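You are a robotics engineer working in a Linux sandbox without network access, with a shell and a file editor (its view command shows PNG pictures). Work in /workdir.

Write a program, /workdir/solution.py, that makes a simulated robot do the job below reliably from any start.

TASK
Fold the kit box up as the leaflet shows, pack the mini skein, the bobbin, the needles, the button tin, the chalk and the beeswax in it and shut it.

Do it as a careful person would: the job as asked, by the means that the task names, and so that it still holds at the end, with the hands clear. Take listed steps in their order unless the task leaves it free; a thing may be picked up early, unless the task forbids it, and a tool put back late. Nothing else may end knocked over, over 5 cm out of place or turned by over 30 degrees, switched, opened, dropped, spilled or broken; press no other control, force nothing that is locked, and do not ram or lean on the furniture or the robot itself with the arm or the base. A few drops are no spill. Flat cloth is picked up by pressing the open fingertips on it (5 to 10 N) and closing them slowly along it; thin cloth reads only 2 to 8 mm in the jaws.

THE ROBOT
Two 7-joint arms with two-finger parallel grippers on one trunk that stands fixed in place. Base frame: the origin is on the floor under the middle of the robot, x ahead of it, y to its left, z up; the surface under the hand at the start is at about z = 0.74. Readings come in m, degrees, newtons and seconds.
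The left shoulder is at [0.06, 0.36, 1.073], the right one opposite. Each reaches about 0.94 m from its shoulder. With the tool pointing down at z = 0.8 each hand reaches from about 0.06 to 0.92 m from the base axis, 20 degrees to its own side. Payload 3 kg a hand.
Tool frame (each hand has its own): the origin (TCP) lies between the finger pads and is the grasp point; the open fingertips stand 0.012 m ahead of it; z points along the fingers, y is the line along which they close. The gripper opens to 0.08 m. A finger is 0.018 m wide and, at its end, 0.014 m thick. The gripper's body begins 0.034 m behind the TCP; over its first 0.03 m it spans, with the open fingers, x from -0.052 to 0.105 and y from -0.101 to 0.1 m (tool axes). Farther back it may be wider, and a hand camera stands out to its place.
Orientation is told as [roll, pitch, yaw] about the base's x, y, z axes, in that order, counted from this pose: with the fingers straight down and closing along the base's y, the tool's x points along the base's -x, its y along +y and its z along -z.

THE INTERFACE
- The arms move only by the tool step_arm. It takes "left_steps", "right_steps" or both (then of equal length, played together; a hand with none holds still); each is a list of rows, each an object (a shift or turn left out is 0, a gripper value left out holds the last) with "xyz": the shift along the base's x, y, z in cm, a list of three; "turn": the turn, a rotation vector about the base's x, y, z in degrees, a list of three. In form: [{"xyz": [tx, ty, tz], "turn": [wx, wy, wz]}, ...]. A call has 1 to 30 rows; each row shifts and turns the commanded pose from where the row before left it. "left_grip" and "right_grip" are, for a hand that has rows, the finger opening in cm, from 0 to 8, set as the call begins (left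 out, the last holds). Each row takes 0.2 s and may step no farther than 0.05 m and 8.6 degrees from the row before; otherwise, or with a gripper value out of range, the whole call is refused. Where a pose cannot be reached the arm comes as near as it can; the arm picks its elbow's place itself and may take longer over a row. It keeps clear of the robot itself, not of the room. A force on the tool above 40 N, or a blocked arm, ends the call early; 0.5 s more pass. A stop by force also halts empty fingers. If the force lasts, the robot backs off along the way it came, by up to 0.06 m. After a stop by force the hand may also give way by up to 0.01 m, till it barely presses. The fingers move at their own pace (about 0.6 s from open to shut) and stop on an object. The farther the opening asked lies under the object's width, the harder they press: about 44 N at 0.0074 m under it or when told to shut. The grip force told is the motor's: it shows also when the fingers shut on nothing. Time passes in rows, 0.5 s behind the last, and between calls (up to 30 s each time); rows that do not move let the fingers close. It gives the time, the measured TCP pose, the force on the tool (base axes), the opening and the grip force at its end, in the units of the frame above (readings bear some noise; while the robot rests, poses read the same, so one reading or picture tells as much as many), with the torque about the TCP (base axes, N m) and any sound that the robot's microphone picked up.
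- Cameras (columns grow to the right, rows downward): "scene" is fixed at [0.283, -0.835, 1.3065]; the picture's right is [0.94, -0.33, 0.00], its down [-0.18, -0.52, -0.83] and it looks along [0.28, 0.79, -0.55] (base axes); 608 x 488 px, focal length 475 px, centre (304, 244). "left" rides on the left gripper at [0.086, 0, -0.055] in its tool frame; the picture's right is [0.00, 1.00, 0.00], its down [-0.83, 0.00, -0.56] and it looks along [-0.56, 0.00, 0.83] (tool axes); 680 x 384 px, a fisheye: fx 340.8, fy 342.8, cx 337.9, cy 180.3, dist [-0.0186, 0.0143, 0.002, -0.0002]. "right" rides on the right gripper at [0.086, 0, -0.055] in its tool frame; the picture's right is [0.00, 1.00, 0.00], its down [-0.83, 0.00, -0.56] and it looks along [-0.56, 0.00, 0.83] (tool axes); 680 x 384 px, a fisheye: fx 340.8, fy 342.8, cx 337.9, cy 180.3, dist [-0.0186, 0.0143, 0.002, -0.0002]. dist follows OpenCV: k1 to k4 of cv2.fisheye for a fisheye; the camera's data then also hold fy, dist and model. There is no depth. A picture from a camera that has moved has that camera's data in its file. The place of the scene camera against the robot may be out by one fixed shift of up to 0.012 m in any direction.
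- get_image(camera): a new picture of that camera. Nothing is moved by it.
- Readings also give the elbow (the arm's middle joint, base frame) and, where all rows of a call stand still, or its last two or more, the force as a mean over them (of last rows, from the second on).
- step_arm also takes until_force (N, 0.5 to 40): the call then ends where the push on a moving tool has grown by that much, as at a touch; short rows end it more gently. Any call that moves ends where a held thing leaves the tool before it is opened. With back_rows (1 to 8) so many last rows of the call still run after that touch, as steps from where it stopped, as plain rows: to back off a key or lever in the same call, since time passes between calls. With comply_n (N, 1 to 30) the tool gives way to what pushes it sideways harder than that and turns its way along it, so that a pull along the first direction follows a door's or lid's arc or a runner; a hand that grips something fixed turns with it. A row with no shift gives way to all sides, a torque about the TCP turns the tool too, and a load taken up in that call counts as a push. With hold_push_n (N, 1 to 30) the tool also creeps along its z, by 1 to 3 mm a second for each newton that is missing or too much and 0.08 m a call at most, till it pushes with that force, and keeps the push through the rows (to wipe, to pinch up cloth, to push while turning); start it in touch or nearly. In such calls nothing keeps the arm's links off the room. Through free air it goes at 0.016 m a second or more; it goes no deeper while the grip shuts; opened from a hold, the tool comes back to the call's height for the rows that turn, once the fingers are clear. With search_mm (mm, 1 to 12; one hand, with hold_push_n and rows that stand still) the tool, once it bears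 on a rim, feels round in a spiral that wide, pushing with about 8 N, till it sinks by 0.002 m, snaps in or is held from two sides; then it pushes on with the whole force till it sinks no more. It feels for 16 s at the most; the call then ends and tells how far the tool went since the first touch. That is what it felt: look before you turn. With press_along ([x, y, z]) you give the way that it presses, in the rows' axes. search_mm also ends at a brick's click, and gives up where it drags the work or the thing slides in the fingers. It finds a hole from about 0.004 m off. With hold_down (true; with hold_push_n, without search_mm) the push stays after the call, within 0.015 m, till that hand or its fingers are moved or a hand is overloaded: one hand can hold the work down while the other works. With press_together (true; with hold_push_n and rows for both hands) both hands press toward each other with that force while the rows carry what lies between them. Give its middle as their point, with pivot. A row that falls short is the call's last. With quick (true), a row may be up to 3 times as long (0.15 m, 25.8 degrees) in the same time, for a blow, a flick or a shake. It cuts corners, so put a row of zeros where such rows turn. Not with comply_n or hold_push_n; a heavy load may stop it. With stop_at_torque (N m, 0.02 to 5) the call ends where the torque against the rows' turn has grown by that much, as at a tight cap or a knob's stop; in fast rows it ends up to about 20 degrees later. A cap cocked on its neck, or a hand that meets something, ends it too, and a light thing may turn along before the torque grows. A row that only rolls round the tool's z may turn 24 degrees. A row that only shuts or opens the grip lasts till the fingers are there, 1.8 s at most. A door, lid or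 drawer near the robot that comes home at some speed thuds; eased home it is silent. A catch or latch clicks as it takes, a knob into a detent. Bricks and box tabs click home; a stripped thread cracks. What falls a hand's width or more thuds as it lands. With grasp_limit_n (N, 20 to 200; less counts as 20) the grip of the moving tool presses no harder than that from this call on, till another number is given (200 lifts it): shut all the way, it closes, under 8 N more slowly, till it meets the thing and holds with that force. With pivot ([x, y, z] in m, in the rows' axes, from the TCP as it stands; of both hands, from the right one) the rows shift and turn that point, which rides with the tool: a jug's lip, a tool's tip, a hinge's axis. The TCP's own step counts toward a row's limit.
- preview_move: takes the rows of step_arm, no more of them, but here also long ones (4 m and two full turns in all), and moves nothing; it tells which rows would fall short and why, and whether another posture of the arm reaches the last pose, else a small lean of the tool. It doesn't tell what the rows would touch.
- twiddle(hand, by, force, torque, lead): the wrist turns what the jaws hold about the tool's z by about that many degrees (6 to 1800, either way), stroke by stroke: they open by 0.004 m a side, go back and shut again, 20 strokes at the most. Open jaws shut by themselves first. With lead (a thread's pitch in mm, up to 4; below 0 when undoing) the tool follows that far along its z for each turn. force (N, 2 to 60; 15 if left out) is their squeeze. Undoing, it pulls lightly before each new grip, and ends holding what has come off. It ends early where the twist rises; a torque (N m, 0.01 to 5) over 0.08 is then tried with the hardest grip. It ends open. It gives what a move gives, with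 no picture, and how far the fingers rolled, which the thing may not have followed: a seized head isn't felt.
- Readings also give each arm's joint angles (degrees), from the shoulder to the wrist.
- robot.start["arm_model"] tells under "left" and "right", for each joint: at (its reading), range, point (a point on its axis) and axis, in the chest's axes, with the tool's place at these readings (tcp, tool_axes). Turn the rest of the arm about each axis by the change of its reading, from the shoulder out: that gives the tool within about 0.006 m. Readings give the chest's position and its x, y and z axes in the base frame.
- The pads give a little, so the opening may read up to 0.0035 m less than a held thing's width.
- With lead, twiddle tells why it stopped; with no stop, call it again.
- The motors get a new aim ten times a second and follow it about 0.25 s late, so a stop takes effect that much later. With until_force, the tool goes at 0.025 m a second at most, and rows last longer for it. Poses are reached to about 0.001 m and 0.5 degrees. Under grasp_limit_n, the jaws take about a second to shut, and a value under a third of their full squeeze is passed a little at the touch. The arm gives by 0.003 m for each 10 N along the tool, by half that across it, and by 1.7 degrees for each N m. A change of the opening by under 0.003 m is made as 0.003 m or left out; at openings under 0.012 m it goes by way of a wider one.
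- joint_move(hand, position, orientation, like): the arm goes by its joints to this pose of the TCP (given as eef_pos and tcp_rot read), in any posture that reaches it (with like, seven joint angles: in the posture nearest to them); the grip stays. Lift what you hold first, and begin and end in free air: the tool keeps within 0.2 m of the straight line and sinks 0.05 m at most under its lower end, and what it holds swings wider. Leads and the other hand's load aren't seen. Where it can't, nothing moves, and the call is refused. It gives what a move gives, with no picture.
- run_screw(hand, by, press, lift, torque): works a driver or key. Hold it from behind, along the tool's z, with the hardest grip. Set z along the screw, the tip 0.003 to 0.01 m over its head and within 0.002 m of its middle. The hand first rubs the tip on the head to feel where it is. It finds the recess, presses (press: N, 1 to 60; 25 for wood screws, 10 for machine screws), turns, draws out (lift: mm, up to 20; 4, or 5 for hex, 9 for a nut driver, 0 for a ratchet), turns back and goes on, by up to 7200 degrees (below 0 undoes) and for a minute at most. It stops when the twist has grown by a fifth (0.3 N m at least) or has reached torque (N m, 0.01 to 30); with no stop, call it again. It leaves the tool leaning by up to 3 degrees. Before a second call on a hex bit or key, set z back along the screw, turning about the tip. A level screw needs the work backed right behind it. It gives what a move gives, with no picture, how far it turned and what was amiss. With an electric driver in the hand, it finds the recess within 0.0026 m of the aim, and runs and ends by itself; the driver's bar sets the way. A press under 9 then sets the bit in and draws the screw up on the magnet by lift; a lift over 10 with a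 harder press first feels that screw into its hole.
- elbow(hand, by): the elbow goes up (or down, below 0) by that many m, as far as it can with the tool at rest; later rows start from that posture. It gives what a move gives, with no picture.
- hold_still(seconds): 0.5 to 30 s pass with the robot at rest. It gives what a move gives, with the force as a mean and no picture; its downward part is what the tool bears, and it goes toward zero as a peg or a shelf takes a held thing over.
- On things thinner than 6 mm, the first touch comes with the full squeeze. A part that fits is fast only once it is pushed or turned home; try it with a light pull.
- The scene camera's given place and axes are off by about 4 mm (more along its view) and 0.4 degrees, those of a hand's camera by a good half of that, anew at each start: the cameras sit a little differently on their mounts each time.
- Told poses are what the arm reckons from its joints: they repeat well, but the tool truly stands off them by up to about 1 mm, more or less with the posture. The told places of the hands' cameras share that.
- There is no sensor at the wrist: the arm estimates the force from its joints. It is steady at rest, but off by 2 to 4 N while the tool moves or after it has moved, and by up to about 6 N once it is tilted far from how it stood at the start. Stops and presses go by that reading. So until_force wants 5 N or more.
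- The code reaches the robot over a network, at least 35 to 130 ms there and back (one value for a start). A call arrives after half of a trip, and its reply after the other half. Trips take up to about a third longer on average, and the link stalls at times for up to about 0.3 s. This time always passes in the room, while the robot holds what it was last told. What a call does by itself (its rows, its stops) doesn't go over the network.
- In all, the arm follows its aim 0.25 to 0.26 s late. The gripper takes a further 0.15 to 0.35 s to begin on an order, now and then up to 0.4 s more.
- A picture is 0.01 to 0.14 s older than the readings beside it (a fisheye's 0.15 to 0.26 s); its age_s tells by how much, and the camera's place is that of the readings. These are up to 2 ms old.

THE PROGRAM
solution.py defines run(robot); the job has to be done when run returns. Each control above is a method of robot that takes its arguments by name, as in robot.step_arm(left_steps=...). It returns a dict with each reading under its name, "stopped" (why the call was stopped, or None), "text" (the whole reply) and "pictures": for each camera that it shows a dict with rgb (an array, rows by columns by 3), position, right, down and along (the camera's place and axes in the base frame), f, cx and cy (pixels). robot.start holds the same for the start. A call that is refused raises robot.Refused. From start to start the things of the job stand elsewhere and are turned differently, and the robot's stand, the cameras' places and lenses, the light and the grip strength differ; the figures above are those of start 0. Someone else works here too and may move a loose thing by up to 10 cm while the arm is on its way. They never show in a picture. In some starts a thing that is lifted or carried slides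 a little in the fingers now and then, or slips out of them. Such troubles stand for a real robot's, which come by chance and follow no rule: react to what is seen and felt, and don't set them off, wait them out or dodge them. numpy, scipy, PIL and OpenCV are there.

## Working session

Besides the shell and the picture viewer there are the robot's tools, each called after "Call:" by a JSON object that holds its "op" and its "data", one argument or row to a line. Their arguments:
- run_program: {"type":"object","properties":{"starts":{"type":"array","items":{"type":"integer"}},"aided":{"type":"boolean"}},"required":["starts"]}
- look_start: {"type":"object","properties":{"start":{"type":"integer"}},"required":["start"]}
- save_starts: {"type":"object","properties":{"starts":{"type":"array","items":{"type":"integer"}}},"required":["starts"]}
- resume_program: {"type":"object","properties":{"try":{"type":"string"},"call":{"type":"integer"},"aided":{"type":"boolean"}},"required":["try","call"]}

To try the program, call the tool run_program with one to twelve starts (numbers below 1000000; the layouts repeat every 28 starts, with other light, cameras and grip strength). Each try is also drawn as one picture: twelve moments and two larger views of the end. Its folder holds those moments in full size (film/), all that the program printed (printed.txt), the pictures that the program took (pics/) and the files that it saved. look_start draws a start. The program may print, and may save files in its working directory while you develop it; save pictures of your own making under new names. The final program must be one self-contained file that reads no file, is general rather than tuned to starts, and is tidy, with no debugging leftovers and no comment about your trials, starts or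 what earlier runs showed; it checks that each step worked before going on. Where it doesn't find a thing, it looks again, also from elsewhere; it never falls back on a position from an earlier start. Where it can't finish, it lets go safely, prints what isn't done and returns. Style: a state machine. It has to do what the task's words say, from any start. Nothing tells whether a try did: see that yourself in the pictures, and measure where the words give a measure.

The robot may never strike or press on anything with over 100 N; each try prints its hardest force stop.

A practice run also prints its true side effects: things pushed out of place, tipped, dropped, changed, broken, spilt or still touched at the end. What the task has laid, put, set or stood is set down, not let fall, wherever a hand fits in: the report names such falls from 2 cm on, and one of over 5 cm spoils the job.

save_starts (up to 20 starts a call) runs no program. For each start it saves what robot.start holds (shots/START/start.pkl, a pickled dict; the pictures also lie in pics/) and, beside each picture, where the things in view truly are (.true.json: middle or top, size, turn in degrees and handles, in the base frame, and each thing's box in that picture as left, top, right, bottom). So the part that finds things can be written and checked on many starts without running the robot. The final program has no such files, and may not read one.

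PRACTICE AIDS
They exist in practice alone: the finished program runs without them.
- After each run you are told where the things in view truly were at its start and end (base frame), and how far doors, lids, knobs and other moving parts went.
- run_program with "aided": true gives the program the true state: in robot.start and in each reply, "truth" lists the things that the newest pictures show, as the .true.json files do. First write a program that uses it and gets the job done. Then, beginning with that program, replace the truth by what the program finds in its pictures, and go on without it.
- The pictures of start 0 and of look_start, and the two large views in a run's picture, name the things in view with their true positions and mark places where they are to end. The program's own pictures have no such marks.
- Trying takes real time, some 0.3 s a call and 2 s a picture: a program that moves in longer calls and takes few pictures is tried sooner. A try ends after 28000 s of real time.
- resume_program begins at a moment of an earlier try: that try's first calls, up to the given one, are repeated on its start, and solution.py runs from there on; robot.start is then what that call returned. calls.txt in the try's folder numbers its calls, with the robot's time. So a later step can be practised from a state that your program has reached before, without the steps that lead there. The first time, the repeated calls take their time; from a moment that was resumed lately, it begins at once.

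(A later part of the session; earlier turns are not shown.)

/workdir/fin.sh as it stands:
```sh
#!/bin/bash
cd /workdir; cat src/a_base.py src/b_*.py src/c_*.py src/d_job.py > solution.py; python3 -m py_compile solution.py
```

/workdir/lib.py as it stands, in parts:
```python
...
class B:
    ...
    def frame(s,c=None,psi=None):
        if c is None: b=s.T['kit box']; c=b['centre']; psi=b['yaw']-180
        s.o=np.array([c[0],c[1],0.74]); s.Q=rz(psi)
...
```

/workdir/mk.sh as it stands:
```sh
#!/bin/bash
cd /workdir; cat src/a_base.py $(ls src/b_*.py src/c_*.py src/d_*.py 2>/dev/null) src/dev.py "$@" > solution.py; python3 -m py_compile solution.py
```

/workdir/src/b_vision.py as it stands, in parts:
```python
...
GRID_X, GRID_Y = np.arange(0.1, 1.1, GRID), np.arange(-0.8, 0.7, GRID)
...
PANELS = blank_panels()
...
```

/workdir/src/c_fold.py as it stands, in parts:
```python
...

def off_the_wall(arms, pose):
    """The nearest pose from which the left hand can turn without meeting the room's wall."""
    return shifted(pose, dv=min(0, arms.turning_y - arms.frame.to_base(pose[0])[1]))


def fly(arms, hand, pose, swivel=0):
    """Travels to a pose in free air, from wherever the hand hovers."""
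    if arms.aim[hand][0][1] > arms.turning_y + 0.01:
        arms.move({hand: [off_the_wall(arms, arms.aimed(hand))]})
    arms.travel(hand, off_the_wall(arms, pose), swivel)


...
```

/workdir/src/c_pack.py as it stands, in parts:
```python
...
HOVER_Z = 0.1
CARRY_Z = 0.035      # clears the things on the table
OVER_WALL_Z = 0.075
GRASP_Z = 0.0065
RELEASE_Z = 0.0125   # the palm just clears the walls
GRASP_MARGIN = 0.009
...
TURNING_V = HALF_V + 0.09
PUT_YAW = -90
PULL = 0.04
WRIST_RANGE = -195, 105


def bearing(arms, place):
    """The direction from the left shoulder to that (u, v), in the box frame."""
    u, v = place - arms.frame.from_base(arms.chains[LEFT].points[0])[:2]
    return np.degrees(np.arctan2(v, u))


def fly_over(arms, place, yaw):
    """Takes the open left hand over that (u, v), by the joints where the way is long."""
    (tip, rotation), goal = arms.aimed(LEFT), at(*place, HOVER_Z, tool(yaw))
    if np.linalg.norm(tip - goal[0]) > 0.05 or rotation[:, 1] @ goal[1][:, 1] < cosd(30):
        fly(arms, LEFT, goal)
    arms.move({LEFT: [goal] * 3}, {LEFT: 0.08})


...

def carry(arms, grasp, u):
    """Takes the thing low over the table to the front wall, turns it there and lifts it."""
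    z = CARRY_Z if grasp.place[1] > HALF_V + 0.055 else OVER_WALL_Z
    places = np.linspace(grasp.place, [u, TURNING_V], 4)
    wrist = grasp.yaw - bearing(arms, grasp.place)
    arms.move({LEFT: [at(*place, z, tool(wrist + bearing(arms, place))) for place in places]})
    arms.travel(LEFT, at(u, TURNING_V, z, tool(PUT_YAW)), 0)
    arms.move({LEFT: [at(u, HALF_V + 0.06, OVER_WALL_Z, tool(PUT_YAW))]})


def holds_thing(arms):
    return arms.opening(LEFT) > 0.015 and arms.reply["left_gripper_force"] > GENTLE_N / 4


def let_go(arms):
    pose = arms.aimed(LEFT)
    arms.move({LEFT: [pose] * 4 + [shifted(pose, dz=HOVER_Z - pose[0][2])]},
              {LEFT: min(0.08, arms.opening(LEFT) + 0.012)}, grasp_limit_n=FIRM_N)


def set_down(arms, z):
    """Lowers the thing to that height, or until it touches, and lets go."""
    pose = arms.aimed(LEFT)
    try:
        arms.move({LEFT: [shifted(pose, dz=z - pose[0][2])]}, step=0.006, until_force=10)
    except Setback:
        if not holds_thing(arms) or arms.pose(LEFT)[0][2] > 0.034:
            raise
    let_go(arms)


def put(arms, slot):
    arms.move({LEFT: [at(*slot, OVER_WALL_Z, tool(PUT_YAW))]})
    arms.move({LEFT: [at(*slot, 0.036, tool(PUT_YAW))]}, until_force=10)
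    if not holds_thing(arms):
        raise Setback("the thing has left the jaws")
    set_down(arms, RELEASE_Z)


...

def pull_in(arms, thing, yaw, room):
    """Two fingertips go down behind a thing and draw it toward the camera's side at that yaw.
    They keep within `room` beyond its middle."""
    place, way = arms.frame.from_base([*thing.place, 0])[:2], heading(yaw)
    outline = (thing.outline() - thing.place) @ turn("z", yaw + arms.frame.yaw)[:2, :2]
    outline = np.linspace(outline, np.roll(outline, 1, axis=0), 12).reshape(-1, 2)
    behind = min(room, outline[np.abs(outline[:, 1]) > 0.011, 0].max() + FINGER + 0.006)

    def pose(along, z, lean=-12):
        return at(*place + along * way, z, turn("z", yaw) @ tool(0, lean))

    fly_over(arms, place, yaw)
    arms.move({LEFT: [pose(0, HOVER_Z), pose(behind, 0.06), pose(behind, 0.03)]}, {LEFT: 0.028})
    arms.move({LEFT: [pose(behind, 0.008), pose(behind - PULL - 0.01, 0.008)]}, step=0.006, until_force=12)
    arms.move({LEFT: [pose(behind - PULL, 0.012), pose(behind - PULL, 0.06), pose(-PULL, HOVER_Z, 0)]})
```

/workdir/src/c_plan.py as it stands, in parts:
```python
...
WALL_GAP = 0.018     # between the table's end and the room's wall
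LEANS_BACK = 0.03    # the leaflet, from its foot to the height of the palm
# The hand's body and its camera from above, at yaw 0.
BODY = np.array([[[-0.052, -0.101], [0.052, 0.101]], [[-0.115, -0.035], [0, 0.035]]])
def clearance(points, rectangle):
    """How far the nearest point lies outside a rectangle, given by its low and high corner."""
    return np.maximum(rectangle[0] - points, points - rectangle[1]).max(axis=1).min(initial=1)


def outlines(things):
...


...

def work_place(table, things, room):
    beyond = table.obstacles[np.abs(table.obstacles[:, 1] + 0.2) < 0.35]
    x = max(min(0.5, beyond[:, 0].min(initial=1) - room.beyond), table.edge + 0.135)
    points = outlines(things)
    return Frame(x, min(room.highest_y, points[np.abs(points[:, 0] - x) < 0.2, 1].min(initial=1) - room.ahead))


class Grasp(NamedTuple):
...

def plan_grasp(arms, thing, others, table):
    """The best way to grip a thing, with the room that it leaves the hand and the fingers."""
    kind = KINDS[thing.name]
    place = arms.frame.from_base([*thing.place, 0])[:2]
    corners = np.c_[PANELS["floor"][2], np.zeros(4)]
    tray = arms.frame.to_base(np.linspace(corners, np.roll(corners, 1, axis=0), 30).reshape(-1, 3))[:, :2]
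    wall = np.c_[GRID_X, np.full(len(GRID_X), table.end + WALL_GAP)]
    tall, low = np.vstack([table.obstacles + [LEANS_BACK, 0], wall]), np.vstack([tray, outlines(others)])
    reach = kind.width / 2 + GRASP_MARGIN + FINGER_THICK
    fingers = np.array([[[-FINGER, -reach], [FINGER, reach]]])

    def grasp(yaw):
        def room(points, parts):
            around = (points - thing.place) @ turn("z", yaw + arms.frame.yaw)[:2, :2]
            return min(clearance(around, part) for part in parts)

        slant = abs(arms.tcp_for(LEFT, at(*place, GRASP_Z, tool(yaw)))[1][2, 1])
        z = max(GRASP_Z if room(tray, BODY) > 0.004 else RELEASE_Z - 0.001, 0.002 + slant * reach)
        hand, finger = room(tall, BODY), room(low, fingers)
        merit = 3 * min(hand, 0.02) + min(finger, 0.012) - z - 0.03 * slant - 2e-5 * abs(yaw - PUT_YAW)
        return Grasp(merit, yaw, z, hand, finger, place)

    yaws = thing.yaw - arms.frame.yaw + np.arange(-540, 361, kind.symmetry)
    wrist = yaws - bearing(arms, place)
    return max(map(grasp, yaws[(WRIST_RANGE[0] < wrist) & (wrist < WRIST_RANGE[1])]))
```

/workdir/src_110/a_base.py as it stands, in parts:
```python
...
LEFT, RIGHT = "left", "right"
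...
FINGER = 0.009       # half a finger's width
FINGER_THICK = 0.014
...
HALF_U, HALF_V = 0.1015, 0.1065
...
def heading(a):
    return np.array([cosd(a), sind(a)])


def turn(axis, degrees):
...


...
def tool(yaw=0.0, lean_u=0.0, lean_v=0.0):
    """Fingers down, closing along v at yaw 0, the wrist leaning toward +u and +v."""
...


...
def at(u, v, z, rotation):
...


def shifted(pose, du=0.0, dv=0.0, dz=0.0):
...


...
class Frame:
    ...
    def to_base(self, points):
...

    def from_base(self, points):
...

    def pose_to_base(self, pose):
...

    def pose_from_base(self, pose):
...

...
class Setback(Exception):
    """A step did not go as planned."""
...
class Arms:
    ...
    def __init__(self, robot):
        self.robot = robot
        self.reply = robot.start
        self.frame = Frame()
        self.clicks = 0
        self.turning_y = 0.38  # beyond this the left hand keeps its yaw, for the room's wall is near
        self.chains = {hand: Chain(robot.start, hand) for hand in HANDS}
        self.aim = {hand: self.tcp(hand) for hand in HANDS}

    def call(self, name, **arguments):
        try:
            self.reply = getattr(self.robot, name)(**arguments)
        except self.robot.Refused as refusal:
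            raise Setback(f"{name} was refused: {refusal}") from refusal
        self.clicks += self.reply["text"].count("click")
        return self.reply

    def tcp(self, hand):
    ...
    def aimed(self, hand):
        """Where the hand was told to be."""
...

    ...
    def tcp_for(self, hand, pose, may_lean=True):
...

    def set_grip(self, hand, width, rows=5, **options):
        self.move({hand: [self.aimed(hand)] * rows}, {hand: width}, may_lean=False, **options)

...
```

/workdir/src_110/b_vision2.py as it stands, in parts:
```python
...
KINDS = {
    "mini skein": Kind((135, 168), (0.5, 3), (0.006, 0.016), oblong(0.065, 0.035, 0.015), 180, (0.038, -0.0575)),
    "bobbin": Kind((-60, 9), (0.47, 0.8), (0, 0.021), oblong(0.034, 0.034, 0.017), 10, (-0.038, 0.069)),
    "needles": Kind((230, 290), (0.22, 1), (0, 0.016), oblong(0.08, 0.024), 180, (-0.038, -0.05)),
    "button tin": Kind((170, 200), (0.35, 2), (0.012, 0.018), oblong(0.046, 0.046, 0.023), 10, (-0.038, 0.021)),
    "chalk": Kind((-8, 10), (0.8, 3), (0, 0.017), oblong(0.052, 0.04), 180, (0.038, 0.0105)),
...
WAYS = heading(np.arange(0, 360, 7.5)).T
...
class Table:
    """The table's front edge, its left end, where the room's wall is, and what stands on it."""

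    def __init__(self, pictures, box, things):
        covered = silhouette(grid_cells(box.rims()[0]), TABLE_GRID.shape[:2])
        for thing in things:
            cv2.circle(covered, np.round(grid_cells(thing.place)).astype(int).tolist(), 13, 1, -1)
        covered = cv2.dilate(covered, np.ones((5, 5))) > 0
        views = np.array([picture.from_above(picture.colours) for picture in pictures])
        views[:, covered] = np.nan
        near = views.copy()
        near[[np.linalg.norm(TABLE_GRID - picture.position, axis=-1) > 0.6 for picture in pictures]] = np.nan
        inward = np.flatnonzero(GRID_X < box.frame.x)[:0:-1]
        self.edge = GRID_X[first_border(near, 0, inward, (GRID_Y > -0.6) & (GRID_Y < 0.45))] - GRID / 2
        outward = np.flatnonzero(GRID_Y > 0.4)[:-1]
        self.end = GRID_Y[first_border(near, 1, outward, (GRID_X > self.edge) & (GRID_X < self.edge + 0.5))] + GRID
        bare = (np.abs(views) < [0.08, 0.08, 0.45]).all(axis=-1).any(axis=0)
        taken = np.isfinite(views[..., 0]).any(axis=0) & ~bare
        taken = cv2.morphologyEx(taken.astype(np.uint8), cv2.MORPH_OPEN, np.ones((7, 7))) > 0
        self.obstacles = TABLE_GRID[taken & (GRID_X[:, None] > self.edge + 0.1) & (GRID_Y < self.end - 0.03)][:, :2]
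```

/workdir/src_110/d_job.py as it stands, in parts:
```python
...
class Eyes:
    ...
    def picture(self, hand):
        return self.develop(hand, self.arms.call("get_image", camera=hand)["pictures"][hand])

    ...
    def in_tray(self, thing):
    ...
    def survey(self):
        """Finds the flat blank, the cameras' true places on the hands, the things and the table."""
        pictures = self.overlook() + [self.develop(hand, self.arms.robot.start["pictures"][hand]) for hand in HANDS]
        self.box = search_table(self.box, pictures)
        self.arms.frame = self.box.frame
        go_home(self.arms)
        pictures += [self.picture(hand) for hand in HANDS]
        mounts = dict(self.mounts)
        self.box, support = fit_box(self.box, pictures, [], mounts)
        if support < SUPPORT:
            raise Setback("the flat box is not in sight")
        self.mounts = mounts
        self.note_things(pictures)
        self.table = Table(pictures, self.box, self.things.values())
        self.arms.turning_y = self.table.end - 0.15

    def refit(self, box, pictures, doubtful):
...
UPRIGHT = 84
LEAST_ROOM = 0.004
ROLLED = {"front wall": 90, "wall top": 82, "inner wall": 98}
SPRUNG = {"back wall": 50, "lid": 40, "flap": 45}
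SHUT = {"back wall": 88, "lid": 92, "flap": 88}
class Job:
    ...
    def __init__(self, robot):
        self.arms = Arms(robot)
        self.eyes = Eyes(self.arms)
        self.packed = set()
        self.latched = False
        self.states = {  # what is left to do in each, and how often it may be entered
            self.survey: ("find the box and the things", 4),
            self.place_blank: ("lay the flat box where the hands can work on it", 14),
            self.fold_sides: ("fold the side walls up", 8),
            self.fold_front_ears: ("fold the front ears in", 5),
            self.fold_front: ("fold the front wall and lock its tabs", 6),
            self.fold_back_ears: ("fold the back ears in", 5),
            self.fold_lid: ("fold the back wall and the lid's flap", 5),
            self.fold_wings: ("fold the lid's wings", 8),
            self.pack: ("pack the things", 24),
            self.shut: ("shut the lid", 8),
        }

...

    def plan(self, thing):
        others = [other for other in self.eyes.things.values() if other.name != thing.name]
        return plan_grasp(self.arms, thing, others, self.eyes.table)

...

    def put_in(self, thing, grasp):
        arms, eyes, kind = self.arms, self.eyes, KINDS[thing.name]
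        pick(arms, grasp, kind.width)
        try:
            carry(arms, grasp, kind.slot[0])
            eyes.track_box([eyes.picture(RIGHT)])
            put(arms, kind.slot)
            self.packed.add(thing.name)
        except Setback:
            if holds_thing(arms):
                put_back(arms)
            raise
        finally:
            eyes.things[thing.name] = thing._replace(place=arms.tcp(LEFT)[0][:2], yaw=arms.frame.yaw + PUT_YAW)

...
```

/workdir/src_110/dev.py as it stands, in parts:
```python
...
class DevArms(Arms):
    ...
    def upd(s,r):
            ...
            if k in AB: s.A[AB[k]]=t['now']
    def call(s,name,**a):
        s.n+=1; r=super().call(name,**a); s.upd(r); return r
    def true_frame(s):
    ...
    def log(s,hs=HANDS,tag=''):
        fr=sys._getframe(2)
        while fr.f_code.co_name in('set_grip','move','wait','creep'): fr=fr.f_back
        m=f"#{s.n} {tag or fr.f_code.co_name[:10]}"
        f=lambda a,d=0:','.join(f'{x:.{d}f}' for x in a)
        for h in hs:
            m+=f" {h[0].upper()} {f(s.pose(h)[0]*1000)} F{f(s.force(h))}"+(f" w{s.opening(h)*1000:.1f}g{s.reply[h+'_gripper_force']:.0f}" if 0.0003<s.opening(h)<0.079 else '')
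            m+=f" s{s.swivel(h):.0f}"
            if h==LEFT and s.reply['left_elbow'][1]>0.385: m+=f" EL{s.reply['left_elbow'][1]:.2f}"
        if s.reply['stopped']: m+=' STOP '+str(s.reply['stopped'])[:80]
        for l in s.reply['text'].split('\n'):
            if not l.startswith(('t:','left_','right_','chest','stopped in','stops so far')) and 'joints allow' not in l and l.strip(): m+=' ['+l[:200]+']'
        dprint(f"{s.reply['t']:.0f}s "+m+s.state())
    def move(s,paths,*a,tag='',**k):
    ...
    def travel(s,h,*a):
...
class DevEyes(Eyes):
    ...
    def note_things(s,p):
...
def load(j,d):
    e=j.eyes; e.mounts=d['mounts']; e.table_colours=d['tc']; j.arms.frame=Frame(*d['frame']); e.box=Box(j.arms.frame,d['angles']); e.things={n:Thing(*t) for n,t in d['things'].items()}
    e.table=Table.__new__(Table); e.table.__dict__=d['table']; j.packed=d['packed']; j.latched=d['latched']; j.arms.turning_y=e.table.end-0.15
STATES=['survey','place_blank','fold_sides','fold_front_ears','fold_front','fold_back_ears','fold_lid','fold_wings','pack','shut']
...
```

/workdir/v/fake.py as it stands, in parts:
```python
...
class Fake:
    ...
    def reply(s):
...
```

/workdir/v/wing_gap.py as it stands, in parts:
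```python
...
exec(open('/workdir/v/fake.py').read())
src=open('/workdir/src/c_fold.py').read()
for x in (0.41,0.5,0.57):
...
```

```bash
cd /workdir && grep top_drag runs/111_start0/log.txt | cut -c1-110 | sed -n '6,10p;16,20p;26,30p' ; python3 - <<'E'
def rep(p,old,new):
    s=open(p).read(); assert s.count(old)==1,(p,old); open(p,'w').write(s.replace(old,new))
A='src/a_base.py'
rep(A,'''        self.turning_y = 0.38  # beyond this the left hand keeps its yaw, for the room's wall is near
''','''        self.free_corner = np.array([0.6, 0.38])  # the (x, y) up to which the left hand may swing about
''')
rep(A,'''    def call(self, name, **arguments):
        try:
            self.reply = getattr(self.robot, name)(**arguments)
        except self.robot.Refused as refusal:
            raise Setback(f"{name} was refused: {refusal}") from refusal
        self.clicks += self.reply["text"].count("click")
        return self.reply
''','''    def ask(self, name, **arguments):
        try:
            return getattr(self.robot, name)(**arguments)
        except self.robot.Refused as refusal:
            raise Setback(f"{name} was refused: {refusal}") from refusal

    def call(self, name, **arguments):
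        """Asks for a motion and keeps its readings."""
        self.reply = self.ask(name, **arguments)
        self.clicks += self.reply["text"].count("click")
        return self.reply
''')
rep(A,'''    def set_grip(self, hand, width, rows=5, **options):''','''    def touch_down(self, hand, z, step, force):
        """Lowers the hand to that height, or until it touches; gives the height it has reached."""
        pose = self.aimed(hand)
        try:
            self.move({hand: [shifted(pose, dz=z - pose[0][2])]}, step=step, until_force=force)
        except Setback:
            if "as much as was asked" not in self.reply["text"]:
                raise
        return self.aimed(hand)[0][2]

    def set_grip(self, hand, width, rows=5, **options):''')
F='src/c_fold.py'
rep(F,'''def off_the_wall(arms, pose):
    """The nearest pose from which the left hand can turn without meeting the room's wall."""
    return shifted(pose, dv=min(0, arms.turning_y - arms.frame.to_base(pose[0])[1]))


def fly(arms, hand, pose, swivel=0):
    """Travels to a pose in free air, from wherever the hand hovers."""
    if arms.aim[hand][0][1] > arms.turning_y + 0.01:
        arms.move({hand: [off_the_wall(arms, arms.aimed(hand))]})
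    arms.travel(hand, off_the_wall(arms, pose), swivel)
''','''def way_out(arms, pose):
    """The left hand's way from a pose to where it may swing about: first along x, out from
    beside the leaflet, then along y, off the room's wall."""
    tip, rotation = arms.frame.pose_to_base(pose)
    x, y = np.minimum(tip[:2], arms.free_corner)
    return [arms.frame.pose_from_base(at(x, each, tip[2], rotation)) for each in (tip[1], y)]


def fly(arms, hand, pose):
    """Travels to a pose in free air, from wherever the hand hovers."""
    if hand == RIGHT:
        return arms.travel(hand, pose, 0)
    leaving, (turn_in, landing) = way_out(arms, arms.aimed(hand)), way_out(arms, pose)
    if np.linalg.norm(leaving[-1][0] - arms.aimed(hand)[0]) > 0.01:
        arms.move({hand: leaving})
    arms.travel(hand, landing, 0)
    if np.linalg.norm(landing[0] - pose[0]) > 0.01:
        arms.move({hand: [turn_in, pose]})
''')
P='src/c_pack.py'
s=open(P).read()
s=s.replace('''PULL = 0.04
WRIST_RANGE = -195, 105
''','''NUDGE = 0.04
''')
a=s.index('def carry('); b=s.index('def holds_thing')
s=s[:a]+'''def carry(arms, grasp, u):
    """Takes the thing low over the table to the front wall, turns it there and lifts it."""
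    z = CARRY_Z if grasp.place[1] > HALF_V + 0.055 else OVER_WALL_Z
    lifted = at(*grasp.place, z, tool(grasp.yaw))
    places = np.linspace(way_out(arms, lifted)[0][0][:2], [u, TURNING_V], 4)
    wrist = grasp.yaw - bearing(arms, places[0])
    arms.move({LEFT: [lifted] + [at(*place, z, tool(wrist + bearing(arms, place))) for place in places]})
    arms.travel(LEFT, at(u, TURNING_V, z, tool(PUT_YAW)), 0)
    arms.move({LEFT: [at(u, HALF_V + 0.06, OVER_WALL_Z, tool(PUT_YAW))]})


'''+s[b:]
a=s.index('def set_down('); b=s.index('def put(')
s=s[:a]+'''def set_down(arms, z):
    if arms.touch_down(LEFT, z, 0.006, 10) > 0.034:
        raise Setback("something is in the way")
    let_go(arms)


'''+s[b:]
a=s.index('def pull_in(')
s=s[:a]+'''def nudge_thing(arms, nudge):
    """The shut fingers press lightly on a thing's top and draw it along."""
    def pose(place, z):
        return at(*place, z, turn("z", nudge.yaw) @ tool(0, nudge.lean))

    fly_over(arms, nudge.hover, nudge.yaw)
    arms.move({LEFT: [pose(nudge.start, z) for z in (0.08, 0.05, 0.028)]}, {LEFT: 0})
    z = arms.touch_down(LEFT, 0.01, 0.002, 6) - 0.002
    arms.move({LEFT: [pose(nudge.start, z)] * 3 + [pose(nudge.end, z)]}, step=0.003)
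    arms.move({LEFT: [pose(nudge.end, z + 0.01), pose(nudge.end, HOVER_Z)]})
'''
open(P,'w').write(s)
P='src/c_plan.py'
s=open(P).read()
s=s.replace('''# The hand's body and its camera''','''LEAST_ROOM = 0.004
WRIST_RANGE = -198, 108
# The hand's body and its camera''')
s=s.replace('''def work_place(table, things, room):
    beyond = table.obstacles[np.abs(table.obstacles[:, 1] + 0.2) < 0.35]
    x = max(min(0.5, beyond[:, 0].min(initial=1) - room.beyond), table.edge + 0.135)
''','''def work_place(table, things, room):
    x = max(min(0.5, table.free_to - room.beyond), table.edge + 0.135)
''')
a=s.index('def plan_grasp(')
s=s[:a]+'''class Nudge(NamedTuple):
    yaw: float
    lean: float
    hover: object     # (u, v), as are start and end
    start: object
    end: object
    thing: Thing      # as it will lie then


class Reach:
    """Plans the left hand's approach to a thing. Its body has to keep clear of what is tall,
    its fingers of what is low."""

    def __init__(self, arms, table, others):
        self.arms, self.table = arms, table
        corners = np.c_[PANELS["floor"][2], np.zeros(4)]
        self.tray = arms.frame.to_base(np.linspace(corners, np.roll(corners, 1, axis=0), 30).reshape(-1, 3))[:, :2]
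        wall = np.c_[GRID_X, np.full(len(GRID_X), table.end + WALL_GAP)]
        self.tall = np.vstack([table.obstacles + [LEANS_BACK, 0], wall])
        self.low = np.vstack([self.tray, outlines(others)])

    def place(self, thing):
        return self.arms.frame.from_base([*thing.place, 0])[:2]

    def room(self, points, parts, thing, yaw):
        around = (points - thing.place) @ turn("z", yaw + self.arms.frame.yaw)[:2, :2]
        return min(clearance(around, part) for part in parts)

    def yaws(self, thing, step):
        """The yaws, in such steps from the thing's own, that the wrist allows there and on the way out."""
        pose = at(*self.place(thing), HOVER_Z, tool())
        yaws = thing.yaw - self.arms.frame.yaw + np.arange(-540, 361, step)
        wrists = np.array([yaws - bearing(self.arms, tip[:2]) for tip, _ in (pose, *way_out(self.arms, pose))])
        return yaws[np.all((WRIST_RANGE[0] < wrists) & (wrists < WRIST_RANGE[1]), axis=0)]

    def grasp(self, thing):
        """The best way to grip a thing, with the room that it leaves the hand and the fingers."""
        kind, place = KINDS[thing.name], self.place(thing)
        reach = kind.width / 2 + GRASP_MARGIN + FINGER_THICK
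        fingers = np.array([[[-FINGER, -reach], [FINGER, reach]]])

        def turned(yaw):
            slant = abs(self.arms.tcp_for(LEFT, at(*place, GRASP_Z, tool(yaw)))[1][2, 1])
            over_tray = self.room(self.tray, BODY, thing, yaw) < LEAST_ROOM
            z = max(RELEASE_Z - 0.001 if over_tray else GRASP_Z, 0.002 + slant * reach)
            hand, finger = self.room(self.tall, BODY, thing, yaw), self.room(self.low, fingers, thing, yaw)
            merit = 3 * min(hand, 0.02) + min(finger, 0.012) - z - 0.03 * slant - 2e-5 * abs(yaw - PUT_YAW)
            return Grasp(merit, yaw, z, hand, finger, place)

        return max(map(turned, self.yaws(thing, kind.symmetry)))

    def nudge(self, thing):
        """The best way to draw a thing to where it can be gripped better. Where even the hand's
        short side is too long, it leans toward its camera."""
        def hand_room(thing, yaw):
            return min(self.room(self.tall, BODY, thing, yaw), 0.02)

        def merit(moved):
            edge = moved.place[0] - self.table.edge
            return self.grasp(moved).merit + 3 * hand_room(moved, yaw) + 3 * min(edge, 0.06)

        yaw = max(self.yaws(thing, 3), key=lambda yaw: hand_room(thing, yaw) - 2e-5 * abs(yaw - PUT_YAW))
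        moved = max((thing._replace(place=thing.place + NUDGE * way) for way in WAYS[::4]), key=merit)
        tight = hand_room(thing, yaw) < LEAST_ROOM
        aside = -0.004 * tight * heading(yaw)
        start, end = self.place(thing), self.place(moved)
        return Nudge(yaw, -15 * tight, start + 5 * aside, start + aside, end + aside, moved)
'''
open(P,'w').write(s)
V='src/b_vision2.py'
rep(V,'''    """The table's front edge, its left end, where the room's wall is, and what stands on it."""''','''    """The table's front edge, its left end, where the room's wall is, what stands on it, and
    up to which x it is free of that."""''')
open(V,'a').write('''        self.free_to = self.obstacles[np.abs(self.obstacles[:, 1] + 0.2) < 0.35, 0].min(initial=1)
''')
J='src/d_job.py'
rep(J,'self.arms.call("get_image", camera=hand)','self.arms.ask("get_image", camera=hand)')
rep(J,'        self.arms.turning_y = self.table.end - 0.15\n','        self.arms.free_corner = np.array([self.table.free_to - 0.17, self.table.end - 0.15])\n')
rep(J,'LEAST_ROOM = 0.004\n','')
rep(J,'''        self.packed = set()
''','''        self.packed = set()
        self.attempts = dict.fromkeys(KINDS, 0)
''')
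s=open(J).read(); a=s.index('    def plan(self, thing):'); b=s.index('    def put_in(')
s=s[:a]+'''    def reach_for(self, name):
        return Reach(self.arms, self.eyes.table, [other for other in self.eyes.things.values() if other.name != name])

    def hover_over(self, name):
        """Takes the left hand over a thing until a close look finds it under the open jaws."""
        for _ in range(4):
            known, reach = self.eyes.things.pop(name), self.reach_for(name)
            grasp = reach.grasp(known)
            if grasp.hand_room < LEAST_ROOM:
                nudge = reach.nudge(known)
                fly_over(self.arms, nudge.hover, nudge.yaw)
            else:
                fly_over(self.arms, grasp.place, grasp.yaw)
            thing = self.eyes.note_things([self.eyes.picture(LEFT)]).get(name)
            if not thing or np.linalg.norm(thing.place - known.place) < 0.02:
                return thing
        raise Setback(f"the {name} does not keep its place")

    def fetch(self, name):
        """Puts a thing in the box, or first nudges it where it is hemmed in or was missed twice.
        One that has slipped into the box and cannot be gripped there stays as it lies."""
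        eyes = self.eyes
        fell_in = eyes.in_tray(eyes.things[name])
        thing = self.hover_over(name)
        if not thing and not fell_in:
            raise Setback(f"the {name} is not where it was")
        self.attempts[name] += 1
        reach = self.reach_for(name)
        grasp = thing and reach.grasp(thing)
        awkward = not thing or grasp.hand_room < LEAST_ROOM or grasp.finger_room < 0 or self.attempts[name] > 3
        if not awkward:
            self.put_in(thing, grasp)
        elif not thing or eyes.in_tray(thing):
            self.packed.add(name)
        else:
            nudge = reach.nudge(thing)
            nudge_thing(self.arms, nudge)
            eyes.things[name], self.attempts[name] = nudge.thing, 0

'''+s[b:]
s=s.replace("was missed twice.","was missed thrice.")
open(J,'w').write(s)
D='src/dev.py'
rep(D,'''    def call(s,name,**a):
        s.n+=1; r=super().call(name,**a); s.upd(r); return r''','''    def ask(s,name,**a):
        s.n+=1; r=super().ask(name,**a); s.upd(r); return r''')
rep(D,"j.arms.turning_y=e.table.end-0.15","o=e.table.obstacles; e.table.free_to=o[np.abs(o[:,1]+0.2)<0.35,0].min(initial=1); j.arms.free_corner=np.array([e.table.free_to-0.17,e.table.end-0.15])")
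rep(D,"in('set_grip','move','wait','creep')","in('set_grip','move','wait','creep','touch_down')")
E
grep -n 'turning_y\|off_the_wall\|PULL\|plan_grasp\|fly(' src/*.py v/fake.py | cut -c1-140
```

```text
41s #27 top_drag L -90,404,28 F1,-0,2 s-0 | -1,6 y-26 
42s #28 top_drag L -89,403,21 F-1,-1,1 s-0 STOP stopped in row 5 (left hand): the force on the tool changed by
44s #29 top_drag L -89,403,21 F-0,-1,5 s0 | -1,6 y-26 
47s #30 top_drag L -129,403,21 F2,-1,4 s0 | -1,6 y-26 
48s #31 top_drag L -131,403,100 F0,-1,-0 s-0 | -1,6 y-26 
81s #49 top_drag L 161,342,28 F1,0,0 s-1 | -1,6 y-26 
83s #50 top_drag L 161,342,23 F0,-0,1 s-1 STOP stopped in row 6 (left hand): the force on the tool changed by 
84s #51 top_drag L 161,342,23 F1,1,3 s-2 | -1,6 y-26 
87s #52 top_drag L 120,343,23 F2,-1,5 s-2 | -1,6 y-26 
88s #53 top_drag L 119,343,100 F0,1,-0 s-1 | -1,6 y-26 
111s #70 top_drag L 61,539,28 F-1,0,0 s2 EL0.42 | -1,6 y-26 
113s #71 top_drag L 61,539,18 F2,-1,2 s2 EL0.42 STOP stopped in row 8 (left hand): the force on the tool chang
114s #72 top_drag L 61,539,18 F1,-1,6 s2 EL0.42 | -1,6 y-26 
118s #73 top_drag L 22,539,18 F2,-1,4 s2 EL0.43 | -1,6 y-26 
119s #74 top_drag L 20,540,99 F1,1,-1 s-0 EL0.40 | -1,6 y-26 
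src/c_fold.py:26:def fly(arms, hand, pose):
src/c_fold.py:41:            fly(arms, hand, home(arms, hand))
src/c_pack.py:27:        fly(arms, LEFT, goal)
src/d_job.py:36:            fly(self.arms, hand, self.arms.frame.pose_from_base(pose))
v/fake.py:90:        go_home(s.arms); s.table=Table.__new__(Table); s.table.__dict__=L['table']; s.true={t[0]:Thing(*t) for t in L['things']
v/fake.py:100:def pull_in(arms,thing,yaw,room): _pull(arms,thing,yaw,room); J.eyes.true[thing.name]=thing._replace(place=thing.place-PULL*he
```

```bash
cd /workdir; ls; wc -l src/*.py v/fake.py; cat mk.sh fin.sh; cat packonly.py
```

```text
__pycache__
e.py
e_prev.py
fin.sh
geo.py
kin.py
lg.sh
lib.py
mk.sh
mont.py
packonly.py
pics
res.py
runs
shots
solution.py
src
src_083
src_085
src_110
start0
steps.py
v
  313 src/a_base.py
  247 src/b_vision.py
  118 src/b_vision2.py
  406 src/c_fold.py
   95 src/c_pack.py
  117 src/c_plan.py
   89 src/c_shut.py
  360 src/d_job.py
  105 src/dev.py
  125 v/fake.py
 1975 total
#!/bin/bash
cd /workdir; cat src/a_base.py $(ls src/b_*.py src/c_*.py src/d_*.py 2>/dev/null) src/dev.py "$@" > solution.py; python3 -m py_compile solution.py
#!/bin/bash
cd /workdir; cat src/a_base.py src/b_*.py src/c_*.py src/d_job.py > solution.py; python3 -m py_compile solution.py
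MAXSET=6
def _sides(j):
    j.eyes.find_box(); return j.pack
Job.fold_sides=_sides
STOP='shut'
```

```bash
cd /workdir; cat src/a_base.py
```

```text
"""Fold the kit box up as the leaflet shows, pack the six things in it and shut it.

Work is planned in the box frame: the origin lies on the table under the middle of the box's
floor, u runs across the box away from the robot, v from the lid toward the front wall, z up.
A hand's pose is the point between its fingertips together with its rotation matrix.
"""
from typing import NamedTuple

import cv2
import numpy as np
from scipy.optimize import least_squares
from scipy.spatial.transform import Rotation

LEFT, RIGHT = "left", "right"
HANDS = (LEFT, RIGHT)
OTHER = {LEFT: RIGHT, RIGHT: LEFT}
OWN_SIDE = {LEFT: 1, RIGHT: -1}
NEAR, FAR = -1, 1
BACK, FRONT = -1, 1

TABLE_Z = 0.74
TIP = 0.012          # from the TCP to the fingertips
FINGER = 0.009       # half a finger's width
FINGER_THICK = 0.014

# The blank, from crease to crease.
HALF_CARD = 0.0015
HALF_U, HALF_V = 0.1015, 0.1065
WALL = 0.053
EAR_V = 0.103
WALL_TOP = 0.0067
INNER = 0.051
BACK_WALL = 0.0525
LID = 0.203
LID_U = 0.097
WING = 0.045
WING_V = -0.26
FLAP = 0.045
LID_END = HALF_V + BACK_WALL + LID


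# ---------------------------------------------------------------------------------- geometry

def sind(a):
    return np.sin(np.radians(a))


def cosd(a):
    return np.cos(np.radians(a))


def heading(a):
    return np.array([cosd(a), sind(a)])


def turn(axis, degrees):
    return Rotation.from_euler(axis, degrees, degrees=True).as_matrix()


DOWN = np.diag([-1.0, 1.0, -1.0])


def tool(yaw=0.0, lean_u=0.0, lean_v=0.0):
    """Fingers down, closing along v at yaw 0, the wrist leaning toward +u and +v."""
    return turn("x", -lean_v) @ turn("y", lean_u) @ turn("z", yaw) @ DOWN


def across(hand, lean=0.0):
    """Fingers closing along u, with the camera and the lean on the hand's own side."""
    return tool(-90 * OWN_SIDE[hand], 0, OWN_SIDE[hand] * lean)


def at(u, v, z, rotation):
    return np.array([u, v, z], float), rotation


def shifted(pose, du=0.0, dv=0.0, dz=0.0):
    return pose[0] + [du, dv, dz], pose[1]


def pad_at(u, vz, lean, offset=0.0, up=0.0):
    """Fingers closing along v; the hand's point `offset` along the jaws and `up` the finger
    from the fingertips lies at (u, *vz)."""
    return np.array([u, *vz]) - turn("x", -lean) @ [0, offset, up], tool(0, 0, lean)


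class Frame:
    """A place and turn on the table top."""

    def __init__(self, x=0.0, y=0.0, yaw=0.0):
        self.x, self.y, self.yaw = float(x), float(y), float(yaw)
        self.origin = np.array([x, y, TABLE_Z])
        self.axes = turn("z", yaw)

    def to_base(self, points):
        return np.asarray(points, float) @ self.axes.T + self.origin

    def from_base(self, points):
        return (np.asarray(points, float) - self.origin) @ self.axes

    def pose_to_base(self, pose):
        return self.to_base(pose[0]), self.axes @ pose[1]

    def pose_from_base(self, pose):
        return self.from_base(pose[0]), self.axes.T @ pose[1]

    def is_near(self, other, metres, degrees):
        return np.linalg.norm(self.origin - other.origin) < metres and abs(self.yaw - other.yaw) < degrees

    def toward(self, other, share):
        return Frame(*(a + (b - a) * share for a, b in
                       zip((self.x, self.y, self.yaw), (other.x, other.y, other.yaw))))


# -------------------------------------------------------------------------------------- arms

class Setback(Exception):
    """A step did not go as planned."""


class Chain:
    """An arm's joints. Its swivel is how far the elbow is turned from upright to the left."""

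    FOLDED = 0.238   # from shoulder to wrist, with the elbow a little short of its stop

    def __init__(self, start, hand):
        model = start["arm_model"][hand]
        chest, axes = np.array(start["chest position"]), np.array(start["chest axes"])
        self.rest = np.array(model["at"])
        self.limits = np.array(model["range"]).T
        self.points = chest + np.array(model["point"]) @ axes
        self.axes = np.array(model["axis"]) @ axes
        self.tcp = chest + np.array(model["tcp"]) @ axes
        self.rotation = (np.array(model["tool_axes"]) @ axes).T

    def forward(self, angles):
        """The TCP, the tool's rotation and a point on each joint's axis."""
        turns = Rotation.from_rotvec(self.axes * (angles - self.rest)[:, None], degrees=True).as_matrix()
        rotation, shift, points = np.eye(3), np.zeros(3), []
        for point, joint in zip(self.points, turns):
            points.append(rotation @ point + shift)
            shift = shift + rotation @ (point - joint @ point)
            rotation = rotation @ joint
        return rotation @ self.tcp + shift, rotation @ self.rotation, np.array(points)

    @staticmethod
    def swivel(points):
        shoulder, elbow, wrist = points[[1, 3, 5]]
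        left = np.cross([0, 0, 1], wrist - shoulder)
        up = np.cross(wrist - shoulder, left)
        out = elbow - shoulder
        return np.degrees(np.arctan2(out @ left / np.linalg.norm(left), out @ up / np.linalg.norm(up)))

    def eased(self, tip, rotation):
        """The hand's rotation, leaned away from the shoulder as far as the folded arm needs it."""
        way = tip - self.points[0]
        along = (self.tcp - self.points[5]) @ self.rotation[:, 2]
        aside = np.linalg.norm(np.cross(self.tcp - self.points[5], self.rotation[:, 2]))
        lean = Rotation.from_rotvec(np.cross([0, 0, 1], way) / np.hypot(*way[:2]), degrees=True).as_matrix()
        for _ in range(35):
            flange = way - (TIP + along) * rotation[:, 2]
            outward = way * [1, 1, 0] - rotation[:, 2] * (way[:2] @ rotation[:2, 2])
            if np.linalg.norm(flange - aside * outward / np.linalg.norm(outward)) > self.FOLDED:
                break
            rotation = lean @ rotation
        return rotation

    def solve(self, tcp, rotation, swivel):
        """Joint angles for that pose and swivel with the elbow above the arm, or None."""
        def errors(angles):
            place, axes, points = self.forward(angles)
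            return np.r_[place - tcp, 0.3 * Rotation.from_matrix(axes @ rotation.T).as_rotvec(),
                         0.002 * (self.swivel(points) - swivel), 1e-6 * angles[2]]

        way = tcp - self.points[0]
        bearing = np.degrees(np.arctan2(way[1], way[0])) * np.sign(self.axes[0, 2])
        bounds = self.limits + [[3], [-3]]
        bounds[:, 4] = -100, 100
        for roll in (-45, -150, 60):
            fit = least_squares(errors, [bearing, 20, 0, 110, 0, 50, roll], max_nfev=40, bounds=bounds)
            if np.linalg.norm(fit.fun[:6]) < 0.001:
                return fit.x
        return None


class Arms:
    """Moves the hands through poses given in `frame`."""

    MAX_ROWS = 30
    ROW_TURN = 8.0

    def __init__(self, robot):
        self.robot = robot
        self.reply = robot.start
        self.frame = Frame()
        self.clicks = 0
        self.free_corner = np.array([0.6, 0.38])  # the (x, y) up to which the left hand may swing about
        self.chains = {hand: Chain(robot.start, hand) for hand in HANDS}
        self.aim = {hand: self.tcp(hand) for hand in HANDS}

    def ask(self, name, **arguments):
        try:
            return getattr(self.robot, name)(**arguments)
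        except self.robot.Refused as refusal:
            raise Setback(f"{name} was refused: {refusal}") from refusal

    def call(self, name, **arguments):
        """Asks for a motion and keeps its readings."""
        self.reply = self.ask(name, **arguments)
        self.clicks += self.reply["text"].count("click")
        return self.reply

    def tcp(self, hand):
        rotation = turn("xyz", self.reply[hand + "_tcp_rot"]) @ DOWN
        return np.array(self.reply[hand + "_eef_pos"]), rotation

    def tip_pose(self, tcp):
        return self.frame.pose_from_base((tcp[0] + TIP * tcp[1][:, 2], tcp[1]))

    def pose(self, hand):
        """Where the hand is."""
        return self.tip_pose(self.tcp(hand))

    def aimed(self, hand):
        """Where the hand was told to be."""
        return self.tip_pose(self.aim[hand])

    def force(self, hand):
        reading = self.reply.get(hand + "_mean force", self.reply[hand + "_ft_force"])
        return np.array(reading) @ self.frame.axes

    def opening(self, hand):
        return self.reply[hand + "_gripper_width"]

    def swivel(self, hand):
        return Chain.swivel(self.chains[hand].forward(np.array(self.reply[hand + "_joint angles"]))[2])

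    def tcp_for(self, hand, pose, may_lean=True):
        tip, rotation = self.frame.pose_to_base(pose)
        if may_lean:
            rotation = self.chains[hand].eased(tip, rotation)
        return tip - TIP * rotation[:, 2], rotation

    def rows(self, paths, step, may_lean):
        """Cuts the hands' paths into rows, so that they pass their poses together."""
        count = max(len(path) for path in paths.values())
        rows = {hand: [] for hand in paths}
        now = {hand: self.aim[hand] for hand in paths}
        for k in range(count):
            legs = {}
            for hand, path in paths.items():
                tcp, rotation = self.tcp_for(hand, path[min(k, len(path) - 1)], may_lean)
                swing = Rotation.from_matrix(rotation @ now[hand][1].T).as_rotvec(degrees=True)
                legs[hand] = tcp - now[hand][0], swing
                now[hand] = tcp, rotation
            parts = 1 + int(max(max(np.linalg.norm(shift) / step, np.linalg.norm(swing) / self.ROW_TURN)
                                for shift, swing in legs.values()) - 1e-6)
            for hand, (shift, swing) in legs.items():
                row = {"xyz": (shift * 100 / parts).tolist(), "turn": (swing / parts).tolist()}
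                rows[hand] += [row] * parts
        return rows, now

    def move(self, paths, grip=None, step=0.04, may_lean=True, **options):
        """Runs each hand through its list of poses; `grip` gives openings in metres."""
        rows, ends = self.rows(paths, step, may_lean)
        options.update({hand + "_grip": 100 * width for hand, width in (grip or {}).items()})
        for first in range(0, len(next(iter(rows.values()))), self.MAX_ROWS):
            steps = {hand + "_steps": rows[hand][first:first + self.MAX_ROWS] for hand in rows}
            reply = self.call("step_arm", **steps, **options)
            short = [hand for hand in rows if hand + " hand out of reach" in reply["text"]]
            if reply["stopped"] or short:
                for hand in HANDS if reply["stopped"] else rows:
                    self.aim[hand] = self.tcp(hand)
                raise Setback(reply["stopped"] or f"the {short[0]} hand fell short")
        self.aim.update(ends)

    def creep(self, poses, grip, step, rest=0):
        """A short move on the table top, where a fingertip's chatter can trip the force stop."""
        for tries_left in (2, 1, 0):
            try:
                return self.move({hand: [pose] * (1 + rest) for hand, pose in poses.items()}, grip, step)
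            except Setback:
                if not tries_left:
                    raise

    def travel(self, hand, pose, swivel):
        """Goes through free air by the joints and arrives with the elbow at that swivel."""
        tcp, rotation = self.tcp_for(hand, pose)
        angles = self.chains[hand].solve(tcp, rotation, swivel)
        if angles is None:
            raise Setback(f"the {hand} hand has no posture for its goal")
        reply = self.call("joint_move", hand=hand, position=tcp.tolist(), like=angles.tolist(),
                          orientation=Rotation.from_matrix(rotation @ DOWN).as_euler("xyz", degrees=True).tolist())
        if reply["stopped"]:
            self.aim = {each: self.tcp(each) for each in HANDS}
            raise Setback(reply["stopped"])
        self.aim[hand] = tcp, rotation

    def touch_down(self, hand, z, step, force):
        """Lowers the hand to that height, or until it touches; gives the height it has reached."""
        pose = self.aimed(hand)
        try:
            self.move({hand: [shifted(pose, dz=z - pose[0][2])]}, step=step, until_force=force)
        except Setback:
            if "as much as was asked" not in self.reply["text"]:
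                raise
        return self.aimed(hand)[0][2]

    def set_grip(self, hand, width, rows=5, **options):
        self.move({hand: [self.aimed(hand)] * rows}, {hand: width}, may_lean=False, **options)

    def wait(self, seconds):
        self.call("hold_still", seconds=seconds)
```

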